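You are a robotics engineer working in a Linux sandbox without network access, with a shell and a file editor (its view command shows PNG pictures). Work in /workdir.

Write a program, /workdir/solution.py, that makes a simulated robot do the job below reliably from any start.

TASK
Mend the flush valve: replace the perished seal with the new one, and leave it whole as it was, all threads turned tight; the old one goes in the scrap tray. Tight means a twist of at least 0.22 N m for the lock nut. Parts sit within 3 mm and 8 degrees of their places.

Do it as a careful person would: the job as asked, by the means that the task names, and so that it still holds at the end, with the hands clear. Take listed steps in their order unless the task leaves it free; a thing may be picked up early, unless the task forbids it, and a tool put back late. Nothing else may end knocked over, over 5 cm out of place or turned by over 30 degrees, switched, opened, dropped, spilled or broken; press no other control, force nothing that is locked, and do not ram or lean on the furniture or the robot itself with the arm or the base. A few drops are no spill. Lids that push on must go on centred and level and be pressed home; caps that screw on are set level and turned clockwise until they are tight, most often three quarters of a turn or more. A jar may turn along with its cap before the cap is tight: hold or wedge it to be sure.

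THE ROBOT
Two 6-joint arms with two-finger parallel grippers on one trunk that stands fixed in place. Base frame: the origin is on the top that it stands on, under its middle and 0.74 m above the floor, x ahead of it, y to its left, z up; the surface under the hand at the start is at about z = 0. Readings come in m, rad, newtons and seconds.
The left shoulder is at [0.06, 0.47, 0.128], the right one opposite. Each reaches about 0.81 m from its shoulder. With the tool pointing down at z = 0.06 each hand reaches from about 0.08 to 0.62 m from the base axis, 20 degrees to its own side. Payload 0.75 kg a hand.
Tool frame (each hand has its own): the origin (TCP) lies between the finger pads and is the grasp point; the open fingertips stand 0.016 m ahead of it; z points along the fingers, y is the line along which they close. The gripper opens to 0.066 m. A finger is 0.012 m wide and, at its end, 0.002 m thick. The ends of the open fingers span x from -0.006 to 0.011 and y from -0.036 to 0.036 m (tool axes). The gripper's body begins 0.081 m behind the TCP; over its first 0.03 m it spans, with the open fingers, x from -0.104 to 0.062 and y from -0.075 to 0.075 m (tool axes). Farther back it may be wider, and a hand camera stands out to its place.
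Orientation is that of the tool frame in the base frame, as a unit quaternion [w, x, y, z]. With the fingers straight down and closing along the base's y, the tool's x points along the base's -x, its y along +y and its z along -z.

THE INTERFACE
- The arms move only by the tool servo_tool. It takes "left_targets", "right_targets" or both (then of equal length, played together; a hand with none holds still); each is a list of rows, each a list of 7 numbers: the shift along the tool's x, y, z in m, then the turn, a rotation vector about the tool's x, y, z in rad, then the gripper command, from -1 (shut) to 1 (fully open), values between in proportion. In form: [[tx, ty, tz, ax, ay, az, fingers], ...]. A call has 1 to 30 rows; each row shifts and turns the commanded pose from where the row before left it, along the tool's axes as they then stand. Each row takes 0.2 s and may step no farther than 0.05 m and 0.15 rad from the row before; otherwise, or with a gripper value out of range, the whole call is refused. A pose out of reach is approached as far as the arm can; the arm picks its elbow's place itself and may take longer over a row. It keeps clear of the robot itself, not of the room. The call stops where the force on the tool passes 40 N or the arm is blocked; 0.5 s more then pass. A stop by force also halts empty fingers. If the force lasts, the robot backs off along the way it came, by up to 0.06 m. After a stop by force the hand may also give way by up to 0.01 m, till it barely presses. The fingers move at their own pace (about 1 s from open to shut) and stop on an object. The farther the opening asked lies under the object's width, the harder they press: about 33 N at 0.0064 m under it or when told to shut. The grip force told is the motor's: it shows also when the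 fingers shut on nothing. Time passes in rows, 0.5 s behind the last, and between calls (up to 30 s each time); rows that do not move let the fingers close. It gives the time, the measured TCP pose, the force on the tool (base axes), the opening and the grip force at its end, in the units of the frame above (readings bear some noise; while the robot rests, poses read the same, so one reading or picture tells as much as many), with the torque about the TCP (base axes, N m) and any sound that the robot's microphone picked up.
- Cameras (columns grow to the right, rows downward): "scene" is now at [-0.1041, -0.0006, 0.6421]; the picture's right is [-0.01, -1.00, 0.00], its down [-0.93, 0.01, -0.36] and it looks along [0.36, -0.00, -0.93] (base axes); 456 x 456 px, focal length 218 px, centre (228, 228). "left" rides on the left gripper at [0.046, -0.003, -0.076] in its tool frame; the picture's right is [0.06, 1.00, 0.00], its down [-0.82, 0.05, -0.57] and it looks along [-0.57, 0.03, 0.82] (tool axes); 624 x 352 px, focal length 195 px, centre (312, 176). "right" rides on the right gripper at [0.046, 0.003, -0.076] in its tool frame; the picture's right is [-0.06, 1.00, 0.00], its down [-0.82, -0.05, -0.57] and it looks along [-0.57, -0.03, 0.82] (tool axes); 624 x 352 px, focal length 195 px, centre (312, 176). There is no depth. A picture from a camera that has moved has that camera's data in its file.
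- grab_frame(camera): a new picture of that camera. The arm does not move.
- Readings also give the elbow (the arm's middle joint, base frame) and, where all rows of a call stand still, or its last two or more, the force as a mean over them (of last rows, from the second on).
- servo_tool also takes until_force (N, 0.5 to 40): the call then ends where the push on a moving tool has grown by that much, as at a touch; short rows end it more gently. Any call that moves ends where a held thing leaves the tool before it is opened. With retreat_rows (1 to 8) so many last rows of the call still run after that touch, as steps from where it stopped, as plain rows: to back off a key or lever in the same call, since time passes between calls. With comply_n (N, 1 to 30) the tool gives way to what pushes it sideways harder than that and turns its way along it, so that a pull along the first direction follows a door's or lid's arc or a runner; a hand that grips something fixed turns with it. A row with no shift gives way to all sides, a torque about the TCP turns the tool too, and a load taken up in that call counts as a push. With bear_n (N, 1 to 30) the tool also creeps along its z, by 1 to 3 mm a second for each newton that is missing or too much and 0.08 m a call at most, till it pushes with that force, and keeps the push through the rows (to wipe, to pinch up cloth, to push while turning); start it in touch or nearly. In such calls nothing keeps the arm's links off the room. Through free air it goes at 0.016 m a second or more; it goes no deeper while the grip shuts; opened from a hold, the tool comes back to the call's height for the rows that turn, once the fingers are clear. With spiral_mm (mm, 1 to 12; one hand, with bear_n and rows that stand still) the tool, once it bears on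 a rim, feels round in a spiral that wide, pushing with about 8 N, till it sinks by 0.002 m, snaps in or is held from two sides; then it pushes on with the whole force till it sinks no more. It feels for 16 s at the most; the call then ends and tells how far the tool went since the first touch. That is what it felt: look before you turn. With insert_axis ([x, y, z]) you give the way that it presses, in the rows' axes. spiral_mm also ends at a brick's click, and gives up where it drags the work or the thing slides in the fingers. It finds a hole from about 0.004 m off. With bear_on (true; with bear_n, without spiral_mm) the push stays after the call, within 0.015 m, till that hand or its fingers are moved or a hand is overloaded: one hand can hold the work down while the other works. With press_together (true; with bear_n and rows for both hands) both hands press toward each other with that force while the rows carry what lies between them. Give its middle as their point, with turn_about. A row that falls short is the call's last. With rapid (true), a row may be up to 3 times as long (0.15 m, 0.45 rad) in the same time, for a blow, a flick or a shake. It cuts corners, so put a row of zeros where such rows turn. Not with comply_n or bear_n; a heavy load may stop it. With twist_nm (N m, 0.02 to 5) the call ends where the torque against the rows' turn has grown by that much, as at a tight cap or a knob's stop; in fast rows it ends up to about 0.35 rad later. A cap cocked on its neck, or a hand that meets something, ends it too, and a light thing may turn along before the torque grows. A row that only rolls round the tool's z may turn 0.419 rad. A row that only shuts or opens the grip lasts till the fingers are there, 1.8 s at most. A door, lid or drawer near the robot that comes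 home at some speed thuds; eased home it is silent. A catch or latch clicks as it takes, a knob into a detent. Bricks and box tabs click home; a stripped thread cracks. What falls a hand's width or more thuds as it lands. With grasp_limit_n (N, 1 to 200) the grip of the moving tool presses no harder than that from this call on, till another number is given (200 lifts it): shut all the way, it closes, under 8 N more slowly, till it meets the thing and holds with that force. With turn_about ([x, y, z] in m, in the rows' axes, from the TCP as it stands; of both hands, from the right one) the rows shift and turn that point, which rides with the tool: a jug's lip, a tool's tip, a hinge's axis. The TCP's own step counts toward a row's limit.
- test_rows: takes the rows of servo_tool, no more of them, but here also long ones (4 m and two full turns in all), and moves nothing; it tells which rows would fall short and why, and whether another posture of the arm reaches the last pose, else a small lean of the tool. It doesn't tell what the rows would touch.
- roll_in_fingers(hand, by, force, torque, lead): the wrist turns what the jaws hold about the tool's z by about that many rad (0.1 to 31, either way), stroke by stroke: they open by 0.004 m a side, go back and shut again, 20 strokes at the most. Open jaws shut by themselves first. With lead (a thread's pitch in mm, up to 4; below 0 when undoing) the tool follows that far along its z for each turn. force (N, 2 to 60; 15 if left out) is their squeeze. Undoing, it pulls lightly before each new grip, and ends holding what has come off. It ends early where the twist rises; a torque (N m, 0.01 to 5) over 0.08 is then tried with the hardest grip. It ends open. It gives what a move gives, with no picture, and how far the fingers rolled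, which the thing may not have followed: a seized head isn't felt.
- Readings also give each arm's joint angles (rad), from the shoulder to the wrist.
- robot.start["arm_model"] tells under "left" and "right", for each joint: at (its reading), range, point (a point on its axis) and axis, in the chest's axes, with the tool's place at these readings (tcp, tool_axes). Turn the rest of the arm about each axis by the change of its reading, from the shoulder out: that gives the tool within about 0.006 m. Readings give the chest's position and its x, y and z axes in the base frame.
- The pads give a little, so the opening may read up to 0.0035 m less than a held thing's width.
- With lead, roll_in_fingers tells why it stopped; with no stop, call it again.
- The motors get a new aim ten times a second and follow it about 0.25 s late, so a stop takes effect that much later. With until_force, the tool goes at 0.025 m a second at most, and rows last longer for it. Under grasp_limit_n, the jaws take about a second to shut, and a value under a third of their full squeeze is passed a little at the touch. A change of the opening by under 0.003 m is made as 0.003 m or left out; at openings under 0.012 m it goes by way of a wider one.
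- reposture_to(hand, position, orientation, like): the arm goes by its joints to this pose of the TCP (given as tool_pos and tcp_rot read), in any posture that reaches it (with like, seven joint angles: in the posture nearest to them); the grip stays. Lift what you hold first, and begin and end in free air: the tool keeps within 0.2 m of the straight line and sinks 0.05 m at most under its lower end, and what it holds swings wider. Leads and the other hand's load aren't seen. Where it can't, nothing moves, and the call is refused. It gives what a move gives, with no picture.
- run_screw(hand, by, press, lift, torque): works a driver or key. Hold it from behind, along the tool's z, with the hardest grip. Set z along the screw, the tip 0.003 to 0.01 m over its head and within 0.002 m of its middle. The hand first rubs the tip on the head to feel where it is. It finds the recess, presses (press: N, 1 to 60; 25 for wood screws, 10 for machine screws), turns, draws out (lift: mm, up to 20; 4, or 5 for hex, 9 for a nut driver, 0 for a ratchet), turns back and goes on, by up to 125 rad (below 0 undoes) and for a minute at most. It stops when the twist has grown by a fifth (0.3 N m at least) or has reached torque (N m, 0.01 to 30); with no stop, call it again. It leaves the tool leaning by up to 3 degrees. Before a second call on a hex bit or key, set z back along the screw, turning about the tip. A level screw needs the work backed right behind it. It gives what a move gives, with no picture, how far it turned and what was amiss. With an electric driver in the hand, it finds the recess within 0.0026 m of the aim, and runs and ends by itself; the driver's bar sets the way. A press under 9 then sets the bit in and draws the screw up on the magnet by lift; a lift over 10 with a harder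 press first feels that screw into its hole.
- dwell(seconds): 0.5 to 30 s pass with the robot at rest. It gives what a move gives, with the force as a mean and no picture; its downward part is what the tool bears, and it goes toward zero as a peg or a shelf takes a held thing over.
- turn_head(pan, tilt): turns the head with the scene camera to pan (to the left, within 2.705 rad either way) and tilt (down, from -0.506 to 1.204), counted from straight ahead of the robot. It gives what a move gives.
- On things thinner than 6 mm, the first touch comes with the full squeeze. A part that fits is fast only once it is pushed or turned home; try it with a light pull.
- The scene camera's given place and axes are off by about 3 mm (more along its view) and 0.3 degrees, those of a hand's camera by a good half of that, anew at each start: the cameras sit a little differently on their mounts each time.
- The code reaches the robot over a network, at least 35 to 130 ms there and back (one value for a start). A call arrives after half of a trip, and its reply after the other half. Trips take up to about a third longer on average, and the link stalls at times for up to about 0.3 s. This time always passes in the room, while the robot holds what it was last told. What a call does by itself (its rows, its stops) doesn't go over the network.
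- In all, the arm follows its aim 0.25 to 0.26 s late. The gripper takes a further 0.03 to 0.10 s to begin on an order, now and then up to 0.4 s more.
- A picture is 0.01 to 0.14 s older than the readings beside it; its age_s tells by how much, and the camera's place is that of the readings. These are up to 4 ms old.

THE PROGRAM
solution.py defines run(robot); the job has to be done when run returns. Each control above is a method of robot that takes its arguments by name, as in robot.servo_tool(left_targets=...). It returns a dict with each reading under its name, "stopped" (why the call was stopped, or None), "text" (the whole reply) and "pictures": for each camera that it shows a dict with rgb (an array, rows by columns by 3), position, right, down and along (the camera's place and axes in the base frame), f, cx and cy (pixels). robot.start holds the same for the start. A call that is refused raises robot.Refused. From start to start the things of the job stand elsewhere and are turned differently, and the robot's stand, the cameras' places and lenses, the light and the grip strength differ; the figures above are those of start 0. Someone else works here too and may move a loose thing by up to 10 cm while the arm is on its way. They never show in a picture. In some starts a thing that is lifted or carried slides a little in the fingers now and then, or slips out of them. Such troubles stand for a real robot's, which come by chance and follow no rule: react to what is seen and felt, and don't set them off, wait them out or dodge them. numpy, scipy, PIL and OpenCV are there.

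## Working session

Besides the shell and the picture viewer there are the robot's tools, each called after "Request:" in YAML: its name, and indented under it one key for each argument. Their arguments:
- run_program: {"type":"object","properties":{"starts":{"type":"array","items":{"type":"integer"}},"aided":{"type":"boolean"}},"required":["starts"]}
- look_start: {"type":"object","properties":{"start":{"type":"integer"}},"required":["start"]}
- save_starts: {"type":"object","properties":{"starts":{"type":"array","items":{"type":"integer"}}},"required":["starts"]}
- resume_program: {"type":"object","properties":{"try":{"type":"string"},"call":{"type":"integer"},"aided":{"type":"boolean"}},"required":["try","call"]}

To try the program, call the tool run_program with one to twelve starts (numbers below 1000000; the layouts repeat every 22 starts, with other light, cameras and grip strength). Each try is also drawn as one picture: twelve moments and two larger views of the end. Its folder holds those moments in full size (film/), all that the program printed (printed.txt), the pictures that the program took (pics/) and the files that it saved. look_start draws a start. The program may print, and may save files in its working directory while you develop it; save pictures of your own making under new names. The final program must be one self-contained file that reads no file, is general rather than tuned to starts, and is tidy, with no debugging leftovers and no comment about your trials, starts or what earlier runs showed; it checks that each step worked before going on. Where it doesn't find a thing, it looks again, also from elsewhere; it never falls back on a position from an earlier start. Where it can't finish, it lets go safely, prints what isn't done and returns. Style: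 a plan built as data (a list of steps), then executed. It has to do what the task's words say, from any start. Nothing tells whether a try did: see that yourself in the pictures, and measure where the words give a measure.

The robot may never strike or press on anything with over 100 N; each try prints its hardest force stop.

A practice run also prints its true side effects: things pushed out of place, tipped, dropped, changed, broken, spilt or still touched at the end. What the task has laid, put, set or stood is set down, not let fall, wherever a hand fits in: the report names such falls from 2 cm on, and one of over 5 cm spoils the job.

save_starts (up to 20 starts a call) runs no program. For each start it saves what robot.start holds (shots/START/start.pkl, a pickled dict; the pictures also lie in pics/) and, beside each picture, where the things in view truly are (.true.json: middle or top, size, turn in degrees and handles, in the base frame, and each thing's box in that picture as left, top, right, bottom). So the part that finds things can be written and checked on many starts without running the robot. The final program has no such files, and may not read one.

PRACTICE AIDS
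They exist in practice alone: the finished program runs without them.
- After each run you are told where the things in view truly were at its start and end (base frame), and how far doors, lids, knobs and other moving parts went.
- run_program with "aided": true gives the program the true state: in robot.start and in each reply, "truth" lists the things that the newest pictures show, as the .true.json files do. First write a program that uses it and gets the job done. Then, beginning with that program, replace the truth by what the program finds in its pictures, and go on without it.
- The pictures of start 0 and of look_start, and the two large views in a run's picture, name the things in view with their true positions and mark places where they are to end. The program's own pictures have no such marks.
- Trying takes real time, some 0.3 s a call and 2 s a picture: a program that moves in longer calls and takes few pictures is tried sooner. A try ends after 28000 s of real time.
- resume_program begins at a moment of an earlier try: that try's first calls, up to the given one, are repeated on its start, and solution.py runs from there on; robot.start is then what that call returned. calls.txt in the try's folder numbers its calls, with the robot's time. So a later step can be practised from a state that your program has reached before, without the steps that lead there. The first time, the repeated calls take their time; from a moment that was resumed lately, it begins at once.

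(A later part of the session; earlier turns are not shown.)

```bash
cd /workdir; cat dev/arm2.py; cat dev/e5.py
```

```text
import time
UP = Z = np.array([0.0, 0.0, 1.0])
JOINTS = [0, 1, 3, 4, 5, 6]
SLACK = np.array([7.0, 8.0, 9.5, 6.0, 7.0, 8.0]) / 1000

def turn(v):
    return cv2.Rodrigues(np.asarray(v, float))[0]
def turn_of(R):
    return Rot.from_matrix(R).as_rotvec()
def hand_axes(heading, tilt=0.0):
    return turn([0, 0, heading]) @ turn([0, -tilt, 0]) @ np.diag([-1.0, 1.0, -1.0])

class Chain:
    def __init__(s, start, hand):
        m = start['arm_model'][hand]; chest = np.array(start['chest position'])
        s.at = np.array(m['at'])[JOINTS]; s.points = np.array(m['point'])[JOINTS] + chest
        s.axes = np.array(m['axis'])[JOINTS]; s.axes /= np.linalg.norm(s.axes, axis=1, keepdims=True)
        s.tcp = np.array(m['tcp']) + chest; s.range = np.array(m['range'])[JOINTS]
        u, _, vt = np.linalg.svd(np.array(m['tool_axes']).T); s.R = u @ vt
    def forward(s, q):
        R, t = np.eye(3), np.zeros(3); A = []; O = []
        for j in range(6):
            a, o = R @ s.axes[j], R @ s.points[j] + t; A.append(a); O.append(o)
            Q = turn(a * (q[j] - s.at[j])); R, t = Q @ R, Q @ (t - o) + o
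        p = R @ s.tcp + t; A = np.array(A); O = np.array(O)
        return p, R @ s.R, np.vstack([np.cross(A, p - O).T, A.T]), O
    def inverse(s, p, R, q):
        q = np.array(q, float)
        for _ in range(40):
            p0, R0, J, _ = s.forward(q); e = np.r_[p - p0, turn_of(R @ R0.T)]
            if np.linalg.norm(e) < 1e-4: break
            d = np.linalg.solve(J.T @ J + 1e-5 * np.eye(6), J.T @ e); q += d * min(1, .3 / abs(d).max())
        return q, np.linalg.norm(e)

LOG = []; MOVES = []
class Arm:
    def __init__(s, robot, hand, start=None):
        s.robot, s.hand = robot, hand
        s.chain = Chain(start or robot.start, hand); s.base = s.chain.points[0] * [1, 1, 0]
        s.read(robot.start); s.aim = s.q.copy(); s.g = 1.0
        s.dp, s.dR = np.zeros(3), np.eye(3)
    def read(s, r):
        h = s.hand; s.r = r; w, x, y, z = r[h + '_tcp_rot']
        s.p, s.R = np.array(r[h + '_tool_pos'], float), Rot.from_quat([x, y, z, w]).as_matrix()
        s.F, s.T, s.w, s.gf = np.array(r[h + '_contact_force']), np.array(r[h + '_ft_torque']), r[h + '_grip_width'], r[h + '_grip_force']
        s.q = s.chain.inverse(s.p, s.R, np.array(r[h + '_joint angles'])[JOINTS])[0]
        return r
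    def true(s): return s.p + s.dp, s.dR @ s.R
    def play(s, aims, grips, **kw):
        rows = []; p0, R0 = s.chain.forward(s.aim)[:2]
        for q, g in zip(aims, grips):
            p, R = s.chain.forward(q)[:2]
            shift, rv = R0.T @ (p - p0), turn_of(R0.T @ R)
            if np.linalg.norm(shift) < 2e-5: shift = np.zeros(3); rv = rv * (abs(rv) > 2e-4)
            rows.append([*map(float, shift), *map(float, rv), float(g)]); p0, R0 = p, R
        for i in range(0, len(rows), 30):
            r = s.read(s.robot.servo_tool(**{s.hand + '_targets': rows[i:i + 30]}, **kw))
            if r['stopped']: break
        s.aim = s.q.copy() if r['stopped'] else np.array(aims[-1]); s.g = grips[-1]
        if r['stopped']: print('STOP', r['stopped'])
        return r
    def move(s, *poses, g=None, step=0.04, free=True, **kw):
        """poses: true (p, R) waypoints"""
        g = s.g if g is None else g
        p0, R0, q = s.p, s.R, s.q; lag = np.clip(s.aim - s.q, -SLACK, SLACK); aims = []
        for p, R in poses:
            p, R = np.array(p) - s.dp, s.dR.T @ R; rv = turn_of(R @ R0.T)
            n = max(1, int(np.ceil(max(np.linalg.norm(p - p0) / step, np.linalg.norm(rv) / 0.115))))
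            for k in range(1, n + 1):
                qn, err = s.chain.inverse(p0 + (p - p0) * k / n, turn(rv * k / n) @ R0, q)
                lag = np.where(abs(qn - q) > 0.001, SLACK * np.sign(qn - q), lag); q = qn; aims.append(q + lag)
            p0, R0 = p, R
        q0 = s.q
        r = s.play(aims, [g] * len(aims), **kw)
        MOVES.append(dict(q0=q0, want=q, lag=lag, got=s.q, free=free, n=len(aims), ep=s.p - p0))
        if free and not r['stopped']:
            went = (abs(s.q - q0) > 0.004) & (abs(lag) > 0.99 * SLACK)
            s.aim = s.q + np.where(went, lag, np.clip(s.aim - s.q, -SLACK, SLACK))
        return r
    def settle(s, p, R, tol=0.0005, tries=3):
        out = []
        for k in range(tries + 1):
            pt, Rt = s.true(); e = pt - p; out.append((e * 1e3).round(1))
            if k == tries or (np.linalg.norm(e) < tol and np.linalg.norm(turn_of(Rt @ R.T)) < 0.012): break
            s.move((p, R))
        print('  settle', *out)
    def grip(s, g, **kw):
        return s.play([s.aim], [g], **kw)
    def roll(s, angle, g=None, first=None):
        n = int(np.ceil(abs(angle) / 0.41)); g = s.g if g is None else g
        rows = ([[0, 0, 0, 0, 0, 0, first]] if first is not None else []) + [[0, 0, 0, 0, 0, angle / n, g]] * n
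        q0 = s.q[5]; r = s.read(s.robot.servo_tool(**{s.hand + '_targets': rows})); s.g = g
        s.aim = s.aim + np.r_[np.zeros(5), angle * (1 if s.hand == 'right' else -1)]
        if r['stopped']: print('STOP', r['stopped']); s.aim = s.q.copy()
        return r
    # --- dev helpers
    def calibrate(s):
        e = dict(pic=s.robot.start['pictures'][s.hand], R=s.R, p=s.p, w=s.w)
        R0, p0 = cam_in_tool(e); sig = np.array([.002] * 3 + [.003] * 3); m = np.zeros((352, 624), bool)
        R, p = coarse(e['pic'], R0, p0, fmodel(s.w), m, sig, p0)
        s.Rc, s.pc, I = refine(e['pic'], R, p, fmodel(s.w), m, sig, p0)
        print('mount', s.pc, (abs(I['r']) < 1).mean())
    def shot(s, tag='', cam=None):
        cam = cam or s.hand; r = s.robot.grab_frame(camera=cam)
        e = dict(tag=tag, pic=r['pictures'][cam], p=s.p, R=s.R, q=s.q, w=s.w, F=s.F, T=s.T, truth=r.get('truth'), Rc=s.Rc, pc=s.pc, dp=s.dp, dR=s.dR, cam=cam, t=s.r['time_s'], hand=s.hand)
        LOG.append(dict(e, pic={k: v for k, v in e['pic'].items() if k != 'rgb'})); save(); return e
    def fix(s, V, parts, tag='fix'):
        e = s.shot(tag); pt, Rt = s.true()
        R0, p0 = Rt @ s.Rc, pt + Rt @ s.pc - V; m = valve_model(DM, parts); mask = finger_mask(e)
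        sig = np.array([.004, .004, .004, .025, .025, .025]); c0 = pt - V
        R, p = coarse(e['pic'], R0, p0, m, mask, sig, c0)
        R, p, I = refine(e['pic'], R, p, m, mask, sig * (2 if len(parts) > 1 else .3), c0)
        Rt = R @ s.Rc.T; pt = p - Rt @ s.pc + V
        s.dp, s.dR = pt - s.p, Rt @ s.R.T
        print(tag, 'dp', (s.dp * 1e3).round(1), 'dR', np.degrees(turn_of(s.dR)).round(2), 'in %.2f' % (abs(I['r']) < 1).mean(), 'tcp', ((pt - V) * 1e3).round(1))
        return e
    def tell(s, tag, V):
        pt, Rt = s.true(); print(tag, 't=%.0f' % s.r['time_s'], 'tcp', ((pt - V) * 1e3).round(1), 'F', s.F, 'T', s.T, 'w', s.w, 'gf', s.gf, [l for l in s.r['text'].split('\n') if 'sound' in l or 'hear' in l], flush=True)
def save(): pickle.dump(dict(log=LOG, moves=MOVES), open('log.pkl', 'wb'))
def brief(e, *names):
    return ' | '.join('%s %s y%d t%d' % (t['name'][-5:], (np.array(t['centre']) * 1e3).round().astype(int), t['yaw'], t['tilt']) for n in names for t in e['truth'] if t['name'] == n and 'centre' in t)
FING = np.array([[8.37,3.11,13.81,17.41,22.13,-30.51],[9.08,0.15,15.73,2.1,0.01,15.52],[-2.17,0.22,13.55,-24.49,6.31,-47.93],[12.27,8.26,-45.89,19.29,9.42,-53.59],[16.62,9.1,-55.04,2.11,8.53,-55.34],[6.8,4.07,-25.52,8.1,8.52,-41.64]]).reshape(-1,2,3)/1e3
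def fmodel(w):
    def model(eye):
        E=[line(*((seg+[0,w/2,0])*[1,sg,1]),n) for sg in (-1,1) for seg,n in zip(FING,[24,8,30,12,12,10])]
        P=np.vstack([e[0] for e in E]); return P,np.vstack([e[1] for e in E]),np.zeros(len(P))
    return model
NAMES = dict(nut='lock nut', head='valve head', float='half-flush float', cage='valve cage', tube='lift tube', seal='perished seal')
ST = 'flush valve stand'
def run(robot):
    a = Arm(robot, 'right'); a.calibrate()
    T = {t['name']: t for t in robot.start['truth']}
    V = np.array(T['lock nut']['centre']) * [1, 1, 0]
    hd = np.arctan2(*(V - a.base)[[1, 0]]); D = hand_axes(hd); u = (V - a.base) / np.linalg.norm(V - a.base)
    spots = dict(nut=(.17, -.30), head=(.25, -.30), float=(.29, -.39), cage=(.20, -.40), tube=(.29, -.47))
    spots = {k: np.array([V[0] + x, y, 0]) for k, (x, y) in spots.items()}
    spots['tube'][0] -= 0.02; spots['tube'][1] = -0.465
    parts = ['nut', 'head', 'float', 'cage']
    a.move(([0.22, -0.3, 0.30], hand_axes(0.8)), (V + .235 * Z, D)); a.fix(V, parts)
    geo = dict(nut=(.191, .173, .22, .4), head=(.173, .153, .235, .9), float=(.135, .114, .24, 1), cage=(.117, .034, .29, 1), tube=(.150, .061, .295, .5))
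    for name, (zg, zf, zl, g) in geo.items():
        if name != 'nut':
            a.move((V + .235 * Z, D), g=g); a.fix(V, parts, 'above ' + name)
            if name in ('head', 'float', 'tube'):
                a.move((V + .21 * Z - .05 * u, hand_axes(hd, .3))); a.shot('side ' + name)
                a.move((V + .235 * Z, D))
        a.move((V + (zg + .02) * Z, D), (V + zg * Z, D), g=g, step=0.025); a.settle(V + zg * Z, D)
        e = a.fix(V, parts, 'at ' + name); a.settle(V + zg * Z, D, 0.0007)
        a.grip(-1); a.tell('gripped', V); e = a.shot('gripped ' + name)
        turned = 0
        for stroke in range(16):
            if name != 'nut' or stroke:
                z0 = a.p[2]; keep = a.aim.copy(); pt, Rt = a.true()
                a.move((pt + .005 * Z, Rt), free=False); rise = a.p[2] - z0
                e = a.shot('pull ' + name); print('turned %.2f rise %.1f' % (turned / 6.283, rise * 1e3), 'F', a.F, 'w', a.w, 'z %.1f' % (a.true()[0][2] * 1e3), brief(e, NAMES[name], 'lift tube', ST), flush=True)
                if rise > 0.003: break
                if name != 'nut' and stroke > 3: return
                a.play([keep], [-1])
                keep = a.aim.copy()
            a.roll(2.9 - a.aim[5], g=g, first=g)
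            pt, Rt = a.true(); tgt = V + (zg + turned / 6.283 * .00125) * Z
            if np.linalg.norm(pt - tgt) > 0.0008: a.settle(tgt, Rt, 0.0008, 1)
            a.roll(-5.8, g=-1, first=-1); turned += 5.8
        pt, Rt = a.true()
        a.move((V + zl * Z, Rt), step=0.012, free=False); a.tell('lifted', V)
        e = a.shot('lifted ' + name); print(brief(e, *NAMES.values(), ST))
        if name in parts: parts.remove(name)
        if abs(a.aim[5]) > 1: a.roll(-a.aim[5])
        for off in (0, .03, .06):
            a.move((V + zl * Z + off * u, D)); e = a.shot('held %s %.2f' % (name, off))
        P = spots[name]; Dp = hand_axes(np.arctan2(*(P - a.base)[[1, 0]])); h = zg - zf
        a.move((V + zl * Z, D), (P + zl * Z, Dp), (P + (h + .02) * Z, Dp)); e = a.shot('over park ' + name); print(brief(e, NAMES[name]))
        a.move((P + (h - .003) * Z, Dp), step=0.006, free=False); a.tell('down', P); e = a.shot('down ' + name); print(brief(e, NAMES[name]))
        a.grip(1); a.shot('released ' + name)
        a.move((P + (h + .05) * Z, Dp)); e = a.shot('parked ' + name); print(brief(e, NAMES[name]), flush=True)
        a.move((P + .235 * Z, Dp))
    a.move((V + .235 * Z, D)); a.fix(V, parts, 'above seal')
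    a.move((V + .12 * Z - .07 * u + .1 * Z, D), (V + .11 * Z - .07 * u, hand_axes(hd, .35))); a.shot('side seal')
    a.move((V + .24 * Z - .07 * u, D))
    G = hand_axes(0.0, -np.radians(42)); off = G @ [.004, 0, .010]; X = np.array([1., 0, 0])
    a.move((V + .24 * Z, D), (V + .22 * Z - off, G)); print(a.q); a.fix(V, parts, 'tilted top')
    a.move((V + .14 * Z - off, G)); a.fix(V, parts, 'tilted mid')
    a.move((V + .08 * Z - off, G), step=0.02); a.settle(V + .08 * Z - off, G); a.fix(V, parts, 'tilted low')
    a.move((V + .0585 * Z - off, G), step=0.01); a.settle(V + .0585 * Z - off, G); a.shot('at seal'); print(a.q)
    a.grip(-1, grasp_limit_n=12); a.tell('gripped', V); e = a.shot('gripped seal'); print(brief(e, NAMES['seal'], ST))
    for z in (.08, .12, .16, .2, .22):
        a.move((V + z * Z - off, G), step=0.01, free=False); a.tell('lift', V + z * Z - off); e = a.shot('seal lift'); print(brief(e, NAMES['seal'], ST))
    a.move((V + .21 * Z - off + .02 * X, G)); a.shot('seal beside')
    a.shot('scene', 'scene')
    save()
```

```bash
cd /workdir; cat dev/ef.py dev/arm2.py dev/e5.py | diff - solution.py && echo same
```

```text
same
```

Request:
run_program:
  starts: [0,3,10,12]
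  aided: true

```text
start 0: the program ran to its end; ended at 249 s after 238 calls; force stops 0; side effects: none; picture: runs/009_start0/film.png
truly, at the start (base frame, m): new seal middle [0.182, -0.066, 0.026], turned 61.0 degrees; valve cage middle [0.035, -0.15, 0.074], turned 90.0 degrees; half-flush float middle [0.035, -0.15, 0.126], turned 90.0 degrees; valve head middle [0.035, -0.15, 0.163], turned 90.0 degrees; lock nut middle [0.035, -0.15, 0.18], turned 90.0 degrees; scrap tray top [0.173, 0.067, 0.003], turned 74.0 degrees; seal peg middle [0.182, -0.066, 0.018], turned 61.0 degrees; flush valve stand middle [0.035, -0.15, 0.094], turned 90.0 degrees; filter mat middle [0.23, -0.57, 0.008], turned 93.0 degrees
truly, at the end (base frame, m): new seal middle [0.182, -0.066, 0.026], turned 61.0 degrees; lift tube middle [0.308, -0.464, 0.05], turned -8.0 degrees; valve cage middle [0.231, -0.397, 0.04], turned 17.0 degrees; half-flush float middle [0.326, -0.387, 0.012], turned 15.0 degrees; lock nut middle [0.205, -0.298, 0.007], turned 36.0 degrees; perished seal middle [0.035, -0.152, 0.058], turned 79.0 degrees; scrap tray top [0.173, 0.067, 0.003], turned 74.0 degrees; flush valve stand middle [0.035, -0.152, 0.094], turned 91.0 degrees; seal peg middle [0.182, -0.066, 0.018], turned 61.0 degrees; scrap tray middle [0.173, 0.067, 0.014], turned 74.0 degrees; flush valve leaflet middle [-0.223, -0.011, 0.133], turned 99.0 degrees
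ned 0.00 rise 6.0 F [ 1.6  0.2 -4.3] w 0.0255 z 155.0  tube [  34 -152  117] y87 t0 |  tube [  34 -152  117] y87 t0 | stand [  34 -151   94] y91 t0
lifted t=203 tcp [  0.5  -1.6 295.6] F [ 0.5 -5.8 -4.6] T [ 0.09 -0.03 -0.13] w 0.0255 gf 33.2 []
k nut [ 205 -298    7] y36 t0 |  head [ 286 -301   10] y33 t0 | float [ 326 -387   12] y15 t0 |  cage [ 231 -397   40] y17 t0 |  tube [  33 -153  257] y87 t0 |  seal [  34 -151   58] y88 t0 | stand [  34 -151   94] y91 t0
 tube [ 300 -461   60] y-7 t4
down t=212 tcp [ 2.   3.4 88.3] F [-0.5 -0.2 11.1] T [-0.06  0.16 -0.03] w 0.0252 gf 33.1 []
 tube [ 308 -464   51] y-6 t1
 tube [ 308 -464   50] y-8 t0
above seal dp [-1.7  7.9 -0.2] dR [-1.32  0.28 -0.41] in 0.91 tcp [  0.2   4.9 229.6]
[ 1.202  -0.0645  1.8352  0.6892  1.6542  1.144 ]
tilted top dp [-1.4  6.3 -4.1] dR [ 0.01  0.14 -1.18] in 1.00 tcp [  9.1  -0.1 220.4]
tilted mid dp [-0.7  2.9 -4. ] dR [ 0.52  0.03 -1.24] in 0.96 tcp [ 10.1  -3.4 146.6]
  settle [-1.9  0.1  0.7] [ 2.1 -1.   0.2] [-0.7  1.1 -1.8] [-0.3 -2.5 -0.3]
tilted low dp [-0.6  1.7 -3.3] dR [ 0.72 -0.59 -1.22] in 0.90 tcp [ 9.5 -3.7 85.1]
  settle [1.1 2.4 0.9] [-1.3 -1.   0.5] [ 2.2  2.3 -1. ] [-1.8 -1.7  0.7]
[1.2129 0.202  2.0878 0.7186 1.2901 0.8322]
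gripped t=238 tcp [ 7.6 -1.1 64.3] F [ 0.4  5.5 -0.4] T [ 0.02 -0.08 -0.01] w 0.0573 gf 9.7 []
 seal [  34 -152   58] y89 t0 | stand [  34 -151   94] y91 t0
lift t=239 tcp [ 0.6 -0.2 -1.5] F [-2.2  0.9 -5.5] T [ 0.11 -0.02 -0.03] w 0.0573 gf 9.8 []
 seal [  35 -151   77] y86 t3 | stand [  34 -151   94] y91 t0
STOP stopped in row 4 (right hand): the held thing left the tool; the commanded pose is now the measured one
lift t=242 tcp [  1.8  -0.3 -15.4] F [-0.9 -0.4 -0.3] T [-0.02 -0.03  0.  ] w 0.0273 gf 0.1 []
 seal [  35 -150   58] y79 t0 | stand [  34 -151   94] y91 t0
lift t=244 tcp [  3.6  -1.3 -10.9] F [  0.7   3.9 -14.3] T [ 0.31 -0.23 -0.05] w 0.0123 gf 11.8 []
 seal [  35 -151   58] y79 t0 | stand [  35 -152   94] y91 t0
STOP stopped in row 6 (right hand): the held thing left the tool; the commanded pose is now the measured one
lift t=246 tcp [  2.   -1.6 -11.9] F [2.1 2.7 5.7] T [-0.19 -0.02 -0.01] w 0.0075 gf 18.8 []
 seal [  35 -151   58] y79 t0 | stand [  35 -152   94] y91 t0
STOP stopped in row 4 (right hand): the held thing left the tool; the commanded pose is now the measured one
lift t=248 tcp [ 0.2  0.2 -4.7] F [-1.1 -0.8 -0.7] T [ 0.02  0.04 -0.04] w 0.0 gf 25.4 []
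 seal [  35 -152   58] y79 t0 | stand [  35 -152   94] y91 t0

start 3: the program ran to its end; ended at 245 s after 242 calls; force stops 0; side effects: wr seal old is still touched; picture: runs/009_start3/film.png
truly, at the start (base frame, m): new seal middle [0.179, 0.066, 0.026], turned 53.0 degrees; valve cage middle [0.085, -0.15, 0.074], turned 90.0 degrees; half-flush float middle [0.085, -0.15, 0.126], turned 90.0 degrees; valve head middle [0.085, -0.15, 0.163], turned 90.0 degrees; lock nut middle [0.085, -0.15, 0.18], turned 90.0 degrees; scrap tray top [0.103, 0.221, 0.003], turned 81.0 degrees; filter mat middle [0.28, -0.57, 0.008], turned 93.0 degrees
truly, at the end (base frame, m): new seal middle [0.179, 0.066, 0.026], turned 53.0 degrees; lift tube middle [0.351, -0.461, 0.05], turned 20.0 degrees; valve cage middle [0.291, -0.397, 0.04], turned 27.0 degrees; half-flush float middle [0.43, -0.422, 0.012], turned 52.0 degrees; valve head middle [0.337, -0.299, 0.01], turned 42.0 degrees; lock nut middle [0.249, -0.304, 0.007], turned -2.0 degrees; perished seal middle [0.112, -0.144, 0.207], turned 99.0 degrees; scrap tray top [0.103, 0.221, 0.003], turned 81.0 degrees; flush valve stand middle [0.091, -0.145, 0.094], turned 97.0 degrees; seal peg middle [0.179, 0.066, 0.018], turned 53.0 degrees; flush valve leaflet middle [-0.225, -0.154, 0.133], turned 105.0 degrees; scrap tray middle [0.103, 0.221, 0.014], turned 81.0 degrees
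6]
  settle [-2.2  4.   1. ] [ 1.2 -0.1 -1.8] [-3.2 -2.4 -0.2] [2.8 2.2 1.4]
at tube dp [ 4.9 -3.2 -5.8] dR [-0.74 -1.21 -2.13] in 0.78 tcp [  5.4  -1.2 146.8]
  settle [ 5.4 -1.2 -3.2] [-0.  -1.2  0.4] [0.5 1.1 0.6] [-0.9 -2.  -1. ]
gripped t=200 tcp [  3.9  -2.1 148.4] F [4.6 4.2 1.6] T [-0.09  0.12  0.08] w 0.0259 gf 33.1 []
turned 0.00 rise 3.4 F [ 1.9  0.  -6.4] w 0.0257 z 151.8  tube [  91 -145  114] y99 t1 |  tube [  91 -145  114] y99 t1 | stand [  91 -145   94] y97 t0
lifted t=204 tcp [ -0.6  -1.8 293.6] F [-0.3 -7.1 -5.8] T [ 0.06 -0.08  0.02] w 0.0254 gf 33.1 []
k nut [ 249 -304    7] y-2 t0 |  head [ 337 -299   10] y42 t0 | float [ 430 -422   12] y52 t0 |  cage [ 291 -397   40] y27 t0 |  tube [  86 -144  256] y97 t1 |  seal [  90 -145   58] y100 t0 | stand [  91 -145   94] y97 t0
 tube [ 348 -462   62] y15 t2
down t=213 tcp [-0.1  4.3 86.6] F [ 1.1 -1.1  2.8] T [0.06 0.06 0.11] w 0.0254 gf 32.5 []
 tube [ 351 -461   51] y17 t2
 tube [ 351 -461   50] y20 t0
above seal dp [ 2.9 -0.3 -1.6] dR [-1.22 -2.25 -3.25] in 0.97 tcp [  0.4   0.5 233.8]
[1.09   0.0538 1.7016 0.6737 1.7793 1.033 ]
tilted top dp [ -2.2  -2.7 -13. ] dR [-1.04 -2.17 -3.45] in 1.00 tcp [  4.2   1.2 213.6]
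tilted mid dp [ -4.2  -8.3 -12.2] dR [-0.3  -2.32 -2.71] in 0.99 tcp [  6.9  -4.  148. ]
  settle [-1.2 -0.  -1.6] [ 0.8 -1.8 -0.9] [0.5 2.4 0.3] [-0.8 -2.7  0.8]
tilted low dp [ -6.4 -10.8 -10.6] dR [-0.05 -2.73 -2.09] in 0.88 tcp [ 6.6 -5.2 87.2]
  settle [ 0.8  1.6 -0.7] [-1.1 -1.1  0. ] [ 1.5  0.2 -0.6] [ 1.3 -1.   0.5]
[1.0725 0.2928 1.9281 0.655  1.4287 0.7637]
gripped t=237 tcp [ 9.8 -0.4 64.9] F [-0.9 -2.5  0.7] T [ 0.1  -0.08 -0.01] w 0.0571 gf 9.2 []
 seal [  91 -146   59] y101 t0 | stand [  91 -145   94] y97 t0
lift t=238 tcp [-0.4 -0.5 -0.6] F [ 0.9 -0.6 -4.9] T [ 0.16 -0.08  0.01] w 0.0571 gf 9.4 []
 seal [  91 -146   77] y101 t3 | stand [  91 -145   94] y97 t0
lift t=239 tcp [-0.6 -0.9 -0.2] F [-0.8 -1.6 -5.7] T [ 0.19 -0.03 -0.07] w 0.0571 gf 9.9 []
 seal [  91 -145  118] y101 t3 | stand [  91 -145   94] y97 t0
lift t=241 tcp [-1.3 -1.3 -1.7] F [-0.2 -2.  -7. ] T [ 0.16 -0.09  0.04] w 0.0571 gf 9.5 []
 seal [  91 -144  156] y100 t3 | stand [  91 -145   94] y97 t0
lift t=243 tcp [-2.5 -0.7  0. ] F [-0.7 -0.9 -4.7] T [ 0.08 -0.14 -0.01] w 0.0571 gf 9.8 []
 seal [  90 -142  197] y99 t3 | stand [  91 -145   94] y97 t0
lift t=244 tcp [-0.7 -0.9 -1.3] F [-0.8 -0.2 -4.7] T [0.16 0.   0.01] w 0.0571 gf 10.1 []
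 seal [  92 -142  216] y99 t3 | stand [  91 -145   94] y97 t0

start 10: the program ran to its end; ended at 261 s after 256 calls; force stops 0; side effects: none; picture: runs/009_start10/film.png
truly, at the start (base frame, m): new seal middle [0.259, 0.019, 0.026], turned 77.0 degrees; valve cage middle [0.135, -0.15, 0.074], turned 90.0 degrees; half-flush float middle [0.135, -0.15, 0.126], turned 90.0 degrees; valve head middle [0.135, -0.15, 0.163], turned 90.0 degrees; lock nut middle [0.135, -0.15, 0.18], turned 90.0 degrees; scrap tray top [0.049, 0.148, 0.003], turned 87.0 degrees; filter mat middle [0.33, -0.57, 0.008], turned 93.0 degrees; flush valve stand middle [0.135, -0.15, 0.094], turned 90.0 degrees
truly, at the end (base frame, m): new seal middle [0.259, 0.019, 0.026], turned 77.0 degrees; lift tube middle [0.411, -0.464, 0.05], turned 0.0 degrees; valve cage middle [0.335, -0.4, 0.04], turned 18.0 degrees; half-flush float middle [0.431, -0.387, 0.012], turned 16.0 degrees; lock nut middle [0.31, -0.296, 0.007], turned 77.0 degrees; perished seal middle [0.138, -0.163, 0.058], turned 69.0 degrees; scrap tray top [0.049, 0.148, 0.003], turned 87.0 degrees; flush valve stand middle [0.137, -0.163, 0.094], turned 72.0 degrees; seal peg middle [0.259, 0.019, 0.018], turned 77.0 degrees; scrap tray middle [0.049, 0.148, 0.014], turned 87.0 degrees; flush valve leaflet middle [-0.208, -0.08, 0.133], turned 77.0 degrees
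dR [-1.28  1.74 16.1 ] in 0.76 tcp [  0.3   2.7 149.4]
  settle [ 0.3  2.7 -0.6] [-1.2 -3.1 -1.1] [ 1.5  1.1 -0.4] [-0.8 -2.5 -1.6]
gripped t=217 tcp [ -0.8  -3.9 148.7] F [1.9 5.4 0.4] T [-0.07 -0.09 -0.02] w 0.0239 gf 29.9 []
turned 0.00 rise 6.3 F [ 1.4  0.3 -4.4] w 0.0241 z 155.0  tube [ 133 -153  117] y74 t1 |  tube [ 133 -153  117] y74 t1 | stand [ 133 -153   94] y78 t0
lifted t=221 tcp [ -0.8  -0.7 296.5] F [-0.4 -5.6 -4.6] T [ 0.06 -0.06 -0.05] w 0.0241 gf 30.0 []
k nut [ 310 -296    7] y77 t0 |  head [ 385 -297   10] y31 t0 | float [ 431 -387   12] y16 t0 |  cage [ 335 -400   40] y18 t0 |  tube [ 133 -149  259] y75 t1 |  seal [ 134 -153   58] y75 t0 | stand [ 133 -153   94] y78 t0
 tube [ 409 -465   66] y-2 t5
down t=229 tcp [ 1.   4.3 87.9] F [ 1.3  0.7 12.5] T [-0.1   0.42 -0.06] w 0.0241 gf 30.2 []
 tube [ 412 -465   51] y-2 t3
 tube [ 411 -464   50] y0 t0
above seal dp [3.4 5.4 1. ] dR [-1.72  1.7  15.54] in 0.90 tcp [ -3.7  -4.4 231.4]
[ 0.9289 -0.0324  1.7836  0.6691  1.6412  1.1506]
tilted top dp [ 3.3 10.9 -1.9] dR [ 2.14  1.12 14.73] in 1.00 tcp [ 10.9   7.5 222.8]
tilted mid dp [ 3.3  7.8 -1.2] dR [ 2.53  0.86 14.55] in 0.95 tcp [  6.9  -3.3 148.2]
  settle [ 2.2  1.6 -0.5] [-1.1 -0.8 -1.4] [ 1.2 -0.6  1.6] [ 0.2  1.4 -0.4]
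tilted low dp [ 1.9  7.4 -1.2] dR [ 2.87  0.17 14.16] in 0.87 tcp [ 8.4  1.  84.4]
  settle [-0.6 -2.2  0.1] [-0.2  1.1  0.3] [-0.3 -2.5 -0.6] [0.1 3.1 0.5]
[0.9389 0.235  2.0263 0.6715 1.3033 0.88  ]
gripped t=252 tcp [ 9.3  1.5 63.6] F [-0.2 -4.1 -0.2] T [0.02 0.12 0.09] w 0.0573 gf 9.8 []
 seal [ 134 -152   58] y76 t0 | stand [ 133 -153   94] y78 t0
lift t=254 tcp [-0.1 -0.7 -2.6] F [-1.8  4.1 -8.2] T [ 0.11 -0.14 -0.08] w 0.0573 gf 9.6 []
 seal [ 133 -154   77] y76 t0 | stand [ 133 -153   94] y78 t0
lift t=255 tcp [ 2.   1.5 -0.3] F [ 0.4  6.4 -6.6] T [-0.04 -0.02  0.08] w 0.0523 gf 3.2 []
 seal [ 133 -154  111] y72 t17 | stand [ 133 -154   94] y78 t0
STOP stopped in row 1 (right hand): the held thing left the tool; the commanded pose is now the measured one
lift t=257 tcp [  3.6   6.7 -39. ] F [ 1.4  6.9 -3.6] T [-0.12  0.11  0.06] w 0.0359 gf 3.5 []
 seal [ 133 -156  112] y70 t18 | stand [ 133 -155   95] y78 t1
lift t=259 tcp [ 0.4 -4.6 -0.8] F [-0.3 -0.3 -4.6] T [ 0.05 -0.19  0.02] w 0.0048 gf 0.1 []
 seal [ 138 -163   58] y69 t0 | stand [ 137 -163   94] y72 t0
lift t=260 tcp [-0.6 -2.2  0.8] F [ 0.4 -0.1 -3.2] T [ 0.06 -0.19  0.  ] w 0.0 gf 12.7 []
 seal [ 138 -163   58] y69 t0 | stand [ 137 -163   94] y72 t0

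start 12: the program ran to its end; ended at 249 s after 244 calls; force stops 0; side effects: wr seal old is still touched; picture: runs/009_start12/film.png
truly, at the start (base frame, m): new seal middle [0.205, 0.111, 0.026], turned 126.0 degrees; valve cage middle [0.135, -0.1, 0.074], turned 90.0 degrees; half-flush float middle [0.135, -0.1, 0.126], turned 90.0 degrees; valve head middle [0.135, -0.1, 0.163], turned 90.0 degrees; lock nut middle [0.135, -0.1, 0.18], turned 90.0 degrees; scrap tray top [0.188, 0.266, 0.003], turned 100.0 degrees; seal peg middle [0.205, 0.111, 0.018], turned 126.0 degrees; flush valve stand middle [0.135, -0.1, 0.094], turned 90.0 degrees; scrap tray middle [0.188, 0.266, 0.014], turned 100.0 degrees; spare peg middle [0.02, 0.32, 0.018], turned 90.0 degrees
truly, at the end (base frame, m): new seal middle [0.205, 0.111, 0.026], turned 126.0 degrees; lift tube middle [0.408, -0.455, 0.05], turned 15.0 degrees; valve cage middle [0.337, -0.397, 0.04], turned 26.0 degrees; half-flush float middle [0.431, -0.383, 0.012], turned 25.0 degrees; valve head middle [0.39, -0.3, 0.01], turned 28.0 degrees; lock nut middle [0.302, -0.296, 0.007], turned 170.0 degrees; perished seal middle [0.166, -0.101, 0.211], turned 96.0 degrees; scrap tray top [0.188, 0.266, 0.003], turned 100.0 degrees; flush valve stand middle [0.143, -0.101, 0.094], turned 90.0 degrees; seal peg middle [0.205, 0.111, 0.018], turned 126.0 degrees; scrap tray middle [0.188, 0.266, 0.014], turned 100.0 degrees; flush valve leaflet middle [-0.204, -0.091, 0.133], turned 80.0 degrees; spare peg middle [0.02, 0.32, 0.018], turned 90.0 degrees
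 1.6 230.6]
  settle [-2.7  3.1  0.4] [-0.8 -0.5 -0.8] [ 1.7  2.5 -1. ] [-1.8 -2.3 -0.4]
at tube dp [-2.  -3.4 -5.6] dR [-1.67  1.7  -0.6 ] in 0.74 tcp [ -0.5  -2.6 146.6]
  settle [-0.5 -2.6 -3.4] [1.5 1.6 0.2] [ 0.3 -1.3  0.6] [ 0.8  0.8 -2.1]
gripped t=204 tcp [  2.3   0.4 147.2] F [1.2 0.9 3.1] T [0.   0.15 0.01] w 0.0254 gf 32.9 []
turned 0.00 rise 4.3 F [ 1.3  0.3 -5.5] w 0.0254 z 151.5  tube [ 143 -101  115] y89 t1 |  tube [ 143 -101  115] y89 t1 | stand [ 143 -101   94] y90 t0
lifted t=208 tcp [ -2.   -2.9 295.8] F [-0.6 -7.8 -6.1] T [ 0.08  0.07 -0.04] w 0.0251 gf 32.4 []
k nut [ 302 -296    7] y170 t0 |  head [ 390 -300   10] y28 t0 | float [ 431 -383   12] y25 t0 |  cage [ 337 -397   40] y26 t0 |  tube [ 138 -102  260] y91 t1 |  seal [ 143 -101   58] y90 t0 | stand [ 143 -101   94] y90 t0
 tube [ 403 -458   61] y15 t4
down t=216 tcp [ 1.6  4.9 90.3] F [-0.8  0.1 14.5] T [-0.15  0.29 -0.06] w 0.0251 gf 33.0 []
 tube [ 409 -456   51] y16 t2
 tube [ 408 -455   50] y15 t0
above seal dp [-0.7 -2.8 -1.9] dR [-1.79  1.73 -0.8 ] in 0.95 tcp [ -3.6   1.  234.4]
[1.0278 0.2466 1.4093 0.6363 1.8252 1.0771]
tilted top dp [-2.7 -2.1 -4.6] dR [-1.65  1.43  0.13] in 1.00 tcp [ 13.5   1.1 223.7]
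tilted mid dp [-4.  -2.4 -3.3] dR [-1.78  1.68  0.12] in 0.90 tcp [  5.6   2.5 144.1]
  settle [ 0.2 -1.6  2.4] [ 1.7 -0.7 -0. ] [-2.2 -0.3  1.8] [ 1.5  0.2 -1.4]
tilted low dp [-6.  -3.2 -3.2] dR [-1.47  1.    0.02] in 0.85 tcp [ 9.2 -0.6 83.4]
  settle [-1.2  0.2 -0. ] [ 0.1 -1.3  1.1] [ 0.5  2.1 -0.1] [ 0.5 -2.4 -1.3]
[1.0294 0.4224 1.7157 0.608  1.4415 0.8015]
gripped t=240 tcp [ 9.7 -0.9 62. ] F [ 0.9  6.4 -0.8] T [ 0.07 -0.08 -0.11] w 0.0573 gf 9.5 []
 seal [ 143 -102   59] y91 t1 | stand [ 143 -101   94] y90 t0
lift t=242 tcp [ 1.  -0.3 -1.1] F [ 0.6  1.  -4.6] T [ 0.01 -0.03  0.  ] w 0.057 gf 10.1 []
 seal [ 144 -101   80] y96 t1 | stand [ 143 -101   94] y90 t0
lift t=244 tcp [ 0.7 -0.7 -1.3] F [-0.5  0.5 -5.5] T [ 0.09 -0.06  0.01] w 0.057 gf 9.6 []
 seal [ 143 -102  120] y96 t1 | stand [ 143 -101   94] y90 t0
lift t=245 tcp [ 0.5 -0.1 -1.1] F [-0.6 -0.3 -4.4] T [ 0.05 -0.06  0.01] w 0.057 gf 9.8 []
 seal [ 143 -101  160] y96 t1 | stand [ 143 -101   94] y90 t0
lift t=247 tcp [ 0.4 -0.6 -2.5] F [-0.2  0.3 -4.5] T [ 0.02 -0.1   0.04] w 0.057 gf 9.9 []
 seal [ 143 -101  198] y96 t1 | stand [ 143 -101   94] y90 t0
lift t=248 tcp [ 0.7  0.1 -1.6] F [ 0.4 -1.6 -3.6] T [ 0.02 -0.14  0.01] w 0.057 gf 9.8 []
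 seal [ 144 -100  219] y96 t1 | stand [ 143 -101   94] y90 t0
```

```bash
cd /workdir; head -c 9000 runs/009_start0/printed.txt; ls runs/009_start0/pics | wc -l
```

```text
mount [ 0.0446  0.0016 -0.0763] 0.9791666666666666
fix dp [-2.5  1.7 -2.6] dR [ 0.12  0.51 -0.58] in 0.98 tcp [ -3.    1.9 229.5]
  settle [ 1.  -0.6 -0.4] [ 1.  -0.6 -1.3] [ 0.4  1.6 -0.1] [ 2.  -2.5 -0.6]
at nut dp [-3.   0.8 -1.9] dR [0.28 0.06 0.39] in 0.95 tcp [  1.5  -3.4 191.1]
  settle [ 1.5 -3.4  0.1] [-1.5  1.6  0.8] [ 1.8 -1.9 -1. ] [-1.3  0.3 -2.3]
gripped t=11 tcp [ -0.3   0.5 188.8] F [-0.5  5.6  1.6] T [-0.19 -0.38  0.12] w 0.0309 gf 33.2 []
  settle [-1.2  1.3 -2.1] [-0.5 -1.   0.3]
turned 0.92 rise 0.7 F [ -0.9  -4.2 -16.7] w 0.03 z 194.3 k nut [  35 -152  182] y65 t1 | stand [  35 -151   95] y90 t1
  settle [0.8 0.  2.6] [ 0.7  1.2 -1. ]
turned 1.85 rise 1.5 F [  0.2  -2.7 -16.5] w 0.03 z 192.0 k nut [  35 -154  183] y36 t1 | stand [  35 -152   95] y90 t1
  settle [-0.7  0.3 -3.6] [-0.2 -0.8  1.6]
turned 2.77 rise 0.4 F [ -2.2  -1.2 -10.1] w 0.03 z 197.3 k nut [  35 -152  184] y7 t0 | stand [  35 -151   95] y91 t0
  settle [ 1.7 -0.1  3.4] [ 1.4  0.7 -1.4]
turned 3.69 rise 1.2 F [ -0.4  -2.9 -16.7] w 0.03 z 194.1 k nut [  34 -154  186] y-23 t1 | stand [  34 -152   95] y91 t1
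  settle [-0.8  0.5 -4.2] [-0.2 -1.2  0.8]
turned 4.62 rise 0.8 F [ -2.6  -4.3 -12.2] w 0.03 z 199.3 k nut [  34 -152  186] y-53 t0 | stand [  34 -152   95] y91 t1
  settle [0.9 0.1 3. ] [-1.   0.8 -0.7]
turned 5.54 rise 1.4 F [  1.3  -6.2 -16.1] w 0.03 z 197.0 k nut [  34 -154  188] y-83 t1 | stand [  34 -152   95] y91 t1
  settle [-1.9  0.2 -2.4] [-0.3 -0.6  1. ]
turned 6.46 rise 4.1 F [-2.7  0.8 -3.4] w 0.03 z 204.8 k nut [  35 -151  193] y-112 t4 | stand [  34 -151   94] y91 t0
lifted t=87 tcp [  1.4   0.  220.2] F [ 0.6 -5.8 -3.4] T [0.09 0.   0.03] w 0.03 gf 32.9 []
k nut [  36 -150  208] y-112 t4 |  head [  34 -151  163] y91 t0 | float [  34 -151  126] y91 t0 |  cage [  34 -151   74] y91 t0 | stand [  34 -151   94] y91 t0
k nut [ 204 -298   23] y35 t1
down t=96 tcp [-2.3  2.6 17.9] F [-3.6 -3.7 24.7] T [-0.19  0.23 -0.04] w 0.03 gf 33.1 []
k nut [ 205 -298    7] y36 t0
k nut [ 205 -298    7] y36 t0
above head dp [-2.8  1.9 -2.1] dR [ 0.45 -0.05 -0.23] in 0.98 tcp [  2.7   2.  231.7]
  settle [-2.9  1.7  0.2] [ 2.3 -0.2 -1.3] [-2.4  1.4  1.6] [ 1.7 -2.  -0.8]
at head dp [-2.   1.5 -1.7] dR [ 0.4  -0.08 -0.49] in 0.91 tcp [  2.5  -2.4 172.6]
  settle [ 2.5 -2.4 -0.4] [-1.6  2.7 -0.6] [ 1.9 -1.2  0.3] [-1.9  0.  -1.1]
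gripped t=113 tcp [ -1.4  -0.5 171.4] F [ 0.9  4.5 -0.8] T [ 0.15 -0.05 -0.09] w 0.0447 gf 33.0 []
turned 0.00 rise 6.1 F [-0.1  1.4 -4.6] w 0.0447 z 177.5  head [  33 -151  170] y91 t1 | stand [  34 -151   94] y91 t0
lifted t=116 tcp [ -1.8  -0.8 236.2] F [ 0.1  0.6 -3.2] T [ 0.13 -0.06 -0.12] w 0.0447 gf 32.5 []
k nut [ 205 -298    7] y36 t0 |  head [  32 -151  228] y91 t1 | float [  34 -151  126] y91 t0 |  cage [  34 -151   74] y91 t0 |  tube [  34 -151  111] y91 t0 | stand [  34 -151   94] y91 t0
 head [ 280 -298   27] y32 t2
down t=124 tcp [ 0.4  0.2 17.4] F [-0.5 -1.2  7.9] T [-0.09  0.05  0.04] w 0.0447 gf 32.4 []
 head [ 286 -301   10] y33 t0
 head [ 286 -301   10] y33 t0
above float dp [-2.1  1.3 -1.5] dR [ 0.58  0.06 -0.34] in 0.98 tcp [ -1.8  -0.7 231.6]
  settle [-1.1  0.2  0. ] [ 0.5  0.9 -1.1] [-1.5 -1.   2.5] [ 2.6  1.1 -2.5]
at float dp [-1.2  1.2 -0.9] dR [ 0.37  0.16 -0.44] in 0.91 tcp [  3.5   1.  133.1]
  settle [ 3.5  1.  -1.9] [-2.8 -0.6  2.1] [ 2.6  0.8 -2.2] [-2.6 -0.5  2.1]
gripped t=141 tcp [ -2.2  -0.2 137.6] F [0.8 3.3 0. ] T [-0.15 -0.07  0.08] w 0.0546 gf 32.8 []
turned 0.00 rise 3.7 F [ 0.8  0.5 -3.9] w 0.0546 z 141.3 float [  32 -151  130] y91 t0 |  tube [  33 -151  111] y91 t0 | stand [  34 -151   94] y91 t0
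lifted t=144 tcp [ -2.   -0.6 238.5] F [ 0.2  0.9 -3.6] T [ 0.08  0.08 -0.1 ] w 0.0546 gf 32.8 []
k nut [ 205 -298    7] y36 t0 |  head [ 286 -301   10] y33 t0 | float [  32 -151  228] y91 t0 |  cage [  34 -151   74] y91 t0 |  tube [  33 -151  111] y91 t0 | stand [  34 -151   94] y91 t0
float [ 323 -388   26] y12 t1
down t=153 tcp [-0.1  4.  21.8] F [-2.2 -2.1 17. ] T [0.23 0.34 0.1 ] w 0.0546 gf 32.3 []
float [ 326 -387   12] y15 t0
float [ 326 -387   12] y15 t0
above cage dp [-2.8  2.4 -1.4] dR [ 0.38 -0.03 -0.24] in 0.95 tcp [  0.8   0.4 228.2]
  settle [ 2.8  2.2 -0.8] [-0.5 -2.1 -1.2] [-0.1  4.   2.8] [ 1.  -2.8 -0.5]
at cage dp [-1.2  1.1 -2. ] dR [ 0.25  0.37 -0.05] in 0.96 tcp [  2.6  -4.1 115.9]
  settle [ 2.6 -4.1 -1.1] [-0.4  2.7  0.8] [-1.5 -3.  -2.3] [1.5 3.  1.6]
gripped t=169 tcp [  1.3   4.2 120.2] F [-1.6  1.2  0. ] T [-0.05  0.07 -0.07] w 0.0468 gf 33.0 []
turned 0.00 rise 4.7 F [-1.7  0.6 -4.2] w 0.0468 z 124.9  cage [  36 -152   80] y91 t1 |  tube [  35 -151  111] y91 t0 | stand [  34 -151   94] y91 t0
lifted t=173 tcp [  2.6  -2.1 288.3] F [ 0.6 -4.9 -4.9] T [ 0.08  0.08 -0.03] w 0.0468 gf 32.8 []
k nut [ 205 -298    7] y36 t0 |  head [ 286 -301   10] y33 t0 | float [ 326 -387   12] y15 t0 |  cage [  36 -157  243] y90 t1 | stand [  34 -151   94] y91 t0
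 cage [ 228 -399   52] y16 t3
down t=182 tcp [-0.5  4.9 84.4] F [-3.8 -2.  20.9] T [0.03 0.43 0.05] w 0.0468 gf 32.7 []
 cage [ 231 -397   40] y17 t0
 cage [ 231 -397   40] y17 t0
above tube dp [-1.8  1.9 -0.7] dR [ 0.05  0.4  -1.69] in 0.98 tcp [  5.2   0.9 235.6]
  settle [-2.7  0.9 -0.3] [ 2.3 -1.1 -0.8] [-0.8  1.4 -0. ] [-1.  -1.5  0.8]
at tube dp [-0.2  4.1 -1.8] dR [-1.12  0.47 -0.68] in 0.75 tcp [  0.6   0.7 149.7]
  settle [ 0.6  0.7 -0.3] [1.5 1.7 0.5] [-0.2 -0.6  1.4] [-1.1  0.7 -0.5]
gripped t=199 tcp [  1.1   0.9 149. ] F [0.  0.  4.2] T [ 0.    0.01 -0.1 ] w 0.0255 gf 33.0 []
turned 0.00 rise 6.0 F [ 1.6  0.2 -4.3] w 0.0255 z 155.0  tube [  34 -152  117] y87 t0 |  tube [  34 -152  117] y87 t0 | stand [  34 -151   94] y91 t0
lifted t=203 tcp [  0.5  -1.6 295.6] F [ 0.5 -5.8 -4.6] T [ 0.09 -0.03 -0.13] w 0.0255 gf 33.2 []
k nut [ 205 -298    7] y36 t0 |  head [ 286 -301   10] y33 t0 | float [ 326 -387   12] y15 t0 |  cage [ 231 -397   40] y17 t0 |  tube [  33 -153  257] y87 t0 |  seal [  34 -151   58] y88 t0 | stand [  34 -151   94] y91 t0
 tube [ 300 -461   60] y-7 t4
down t=212 tcp [ 2.   3.4 88.3] F [-0.5 -0.2 11.1] T [-0.06  0.16 -0.03] w 0.0252 gf 33.1 []
 tube [ 308 -464   51] y-6 t1
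 tube [ 308 -464   50] y-8 t0
above seal dp [-1.7  7.9 -0.2] dR [-1.32  0.28 -0.41] in 0.91 tcp [  0.2   4.9 229.6]
[ 1.202  -0.0645  1.8352  0.6892  1.6542  1.144 ]
tilted top dp [-1.4  6.3 -4.1] dR [ 0.01  0.14 -1.18] in 1.00 tcp [  9.1  -0.1 220.4]
tilted mid dp [-0.7  2.9 -4. ] dR [ 0.52  0.03 -1.24] in 0.96 tcp [ 10.1  -3.4 146.6]
  settle [-1.9  0.1  0.7] [ 2.1 -1.   0.2] [-0.7  1.1 -1.8] [-0.3 -2.5 -0.3]
tilted low dp [-0.6  1.7 -3.3] dR [ 0.72 -0.59 -1.22] in 0.90 tcp [ 9.5 -3.7 85.1]
  settle [1.1 2.4 0.9] [-1.3 -1.   0.5] [ 2.2  2.3 -1. ] [-1.8 -1.7  0.7]
[1.2129 0.202  2.0878 0.7186 1.2901 0.8322]
gripped t=238 tcp [ 7.6 -1.1 64.3] F [ 0.4  5.5 -0.4] T [ 0.02 -0.08 -0.01] w 0.0573 gf 9.7 []
 seal [  34 -152   58] y89 t0 | stand [  34 -151   94] y91 t0
lift t=239 tcp [ 0.6 -0.2 -1.5] F [-2.2  0.9 -5.5] T [ 0.11 -0.02 -0.03] w 0.0573 gf 9.8 []
 seal [  35 -151   77] y86 t3 | stand [  34 -151   94] y91 t0
STOP stopped in row 4 (right hand): the held thing left the tool; the commanded pose is now the measured one
lift t=242 tcp [  1.8  -0.3 -15.4] F [-0.9 -0.4 -0.3] T [-0.02 -0.03  0.  ] w 0.0273 gf 0.1 []
 seal [  35 -150   58] y79 t0 | stand [  34 -151   94] y91 t0
lift t=244 tcp [  3.6  -1.3 -10.9] F [  0.7   3.9 -14.3] T [ 0.31 -0.23 -0.05] w 0.0123 gf 11.8 []
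 seal [  35 -151   58] y79 t0 | stand [  35 -152   94] y91 t0
STOP stopped in row 6 (right hand): the held thing left the tool; the commanded pose is now the measured one
lift t=246 tcp [  2.   -1.6 -11.9] F [2.1 2.7 5.7] T [-0.19 -0.02 -0.01] w 0.0075 gf 18.8 []
 seal [  35 -151   58] y79 t0 | stand [  35 -152   94] y91 t0
STOP stopped in row 4 (right hand): the held thing left the tool; the commanded pose is now the measured one
lift t=248 tcp [ 0.2  0.2 -4.7] F [-1.1 -0.8 -0.7] T [ 0.02  0.04 -0.04] w 0.0 gf 25.4 []
 seal [  35 -152   58] y79 t0 | stand [  35 -152   94] y91 t0
172
```

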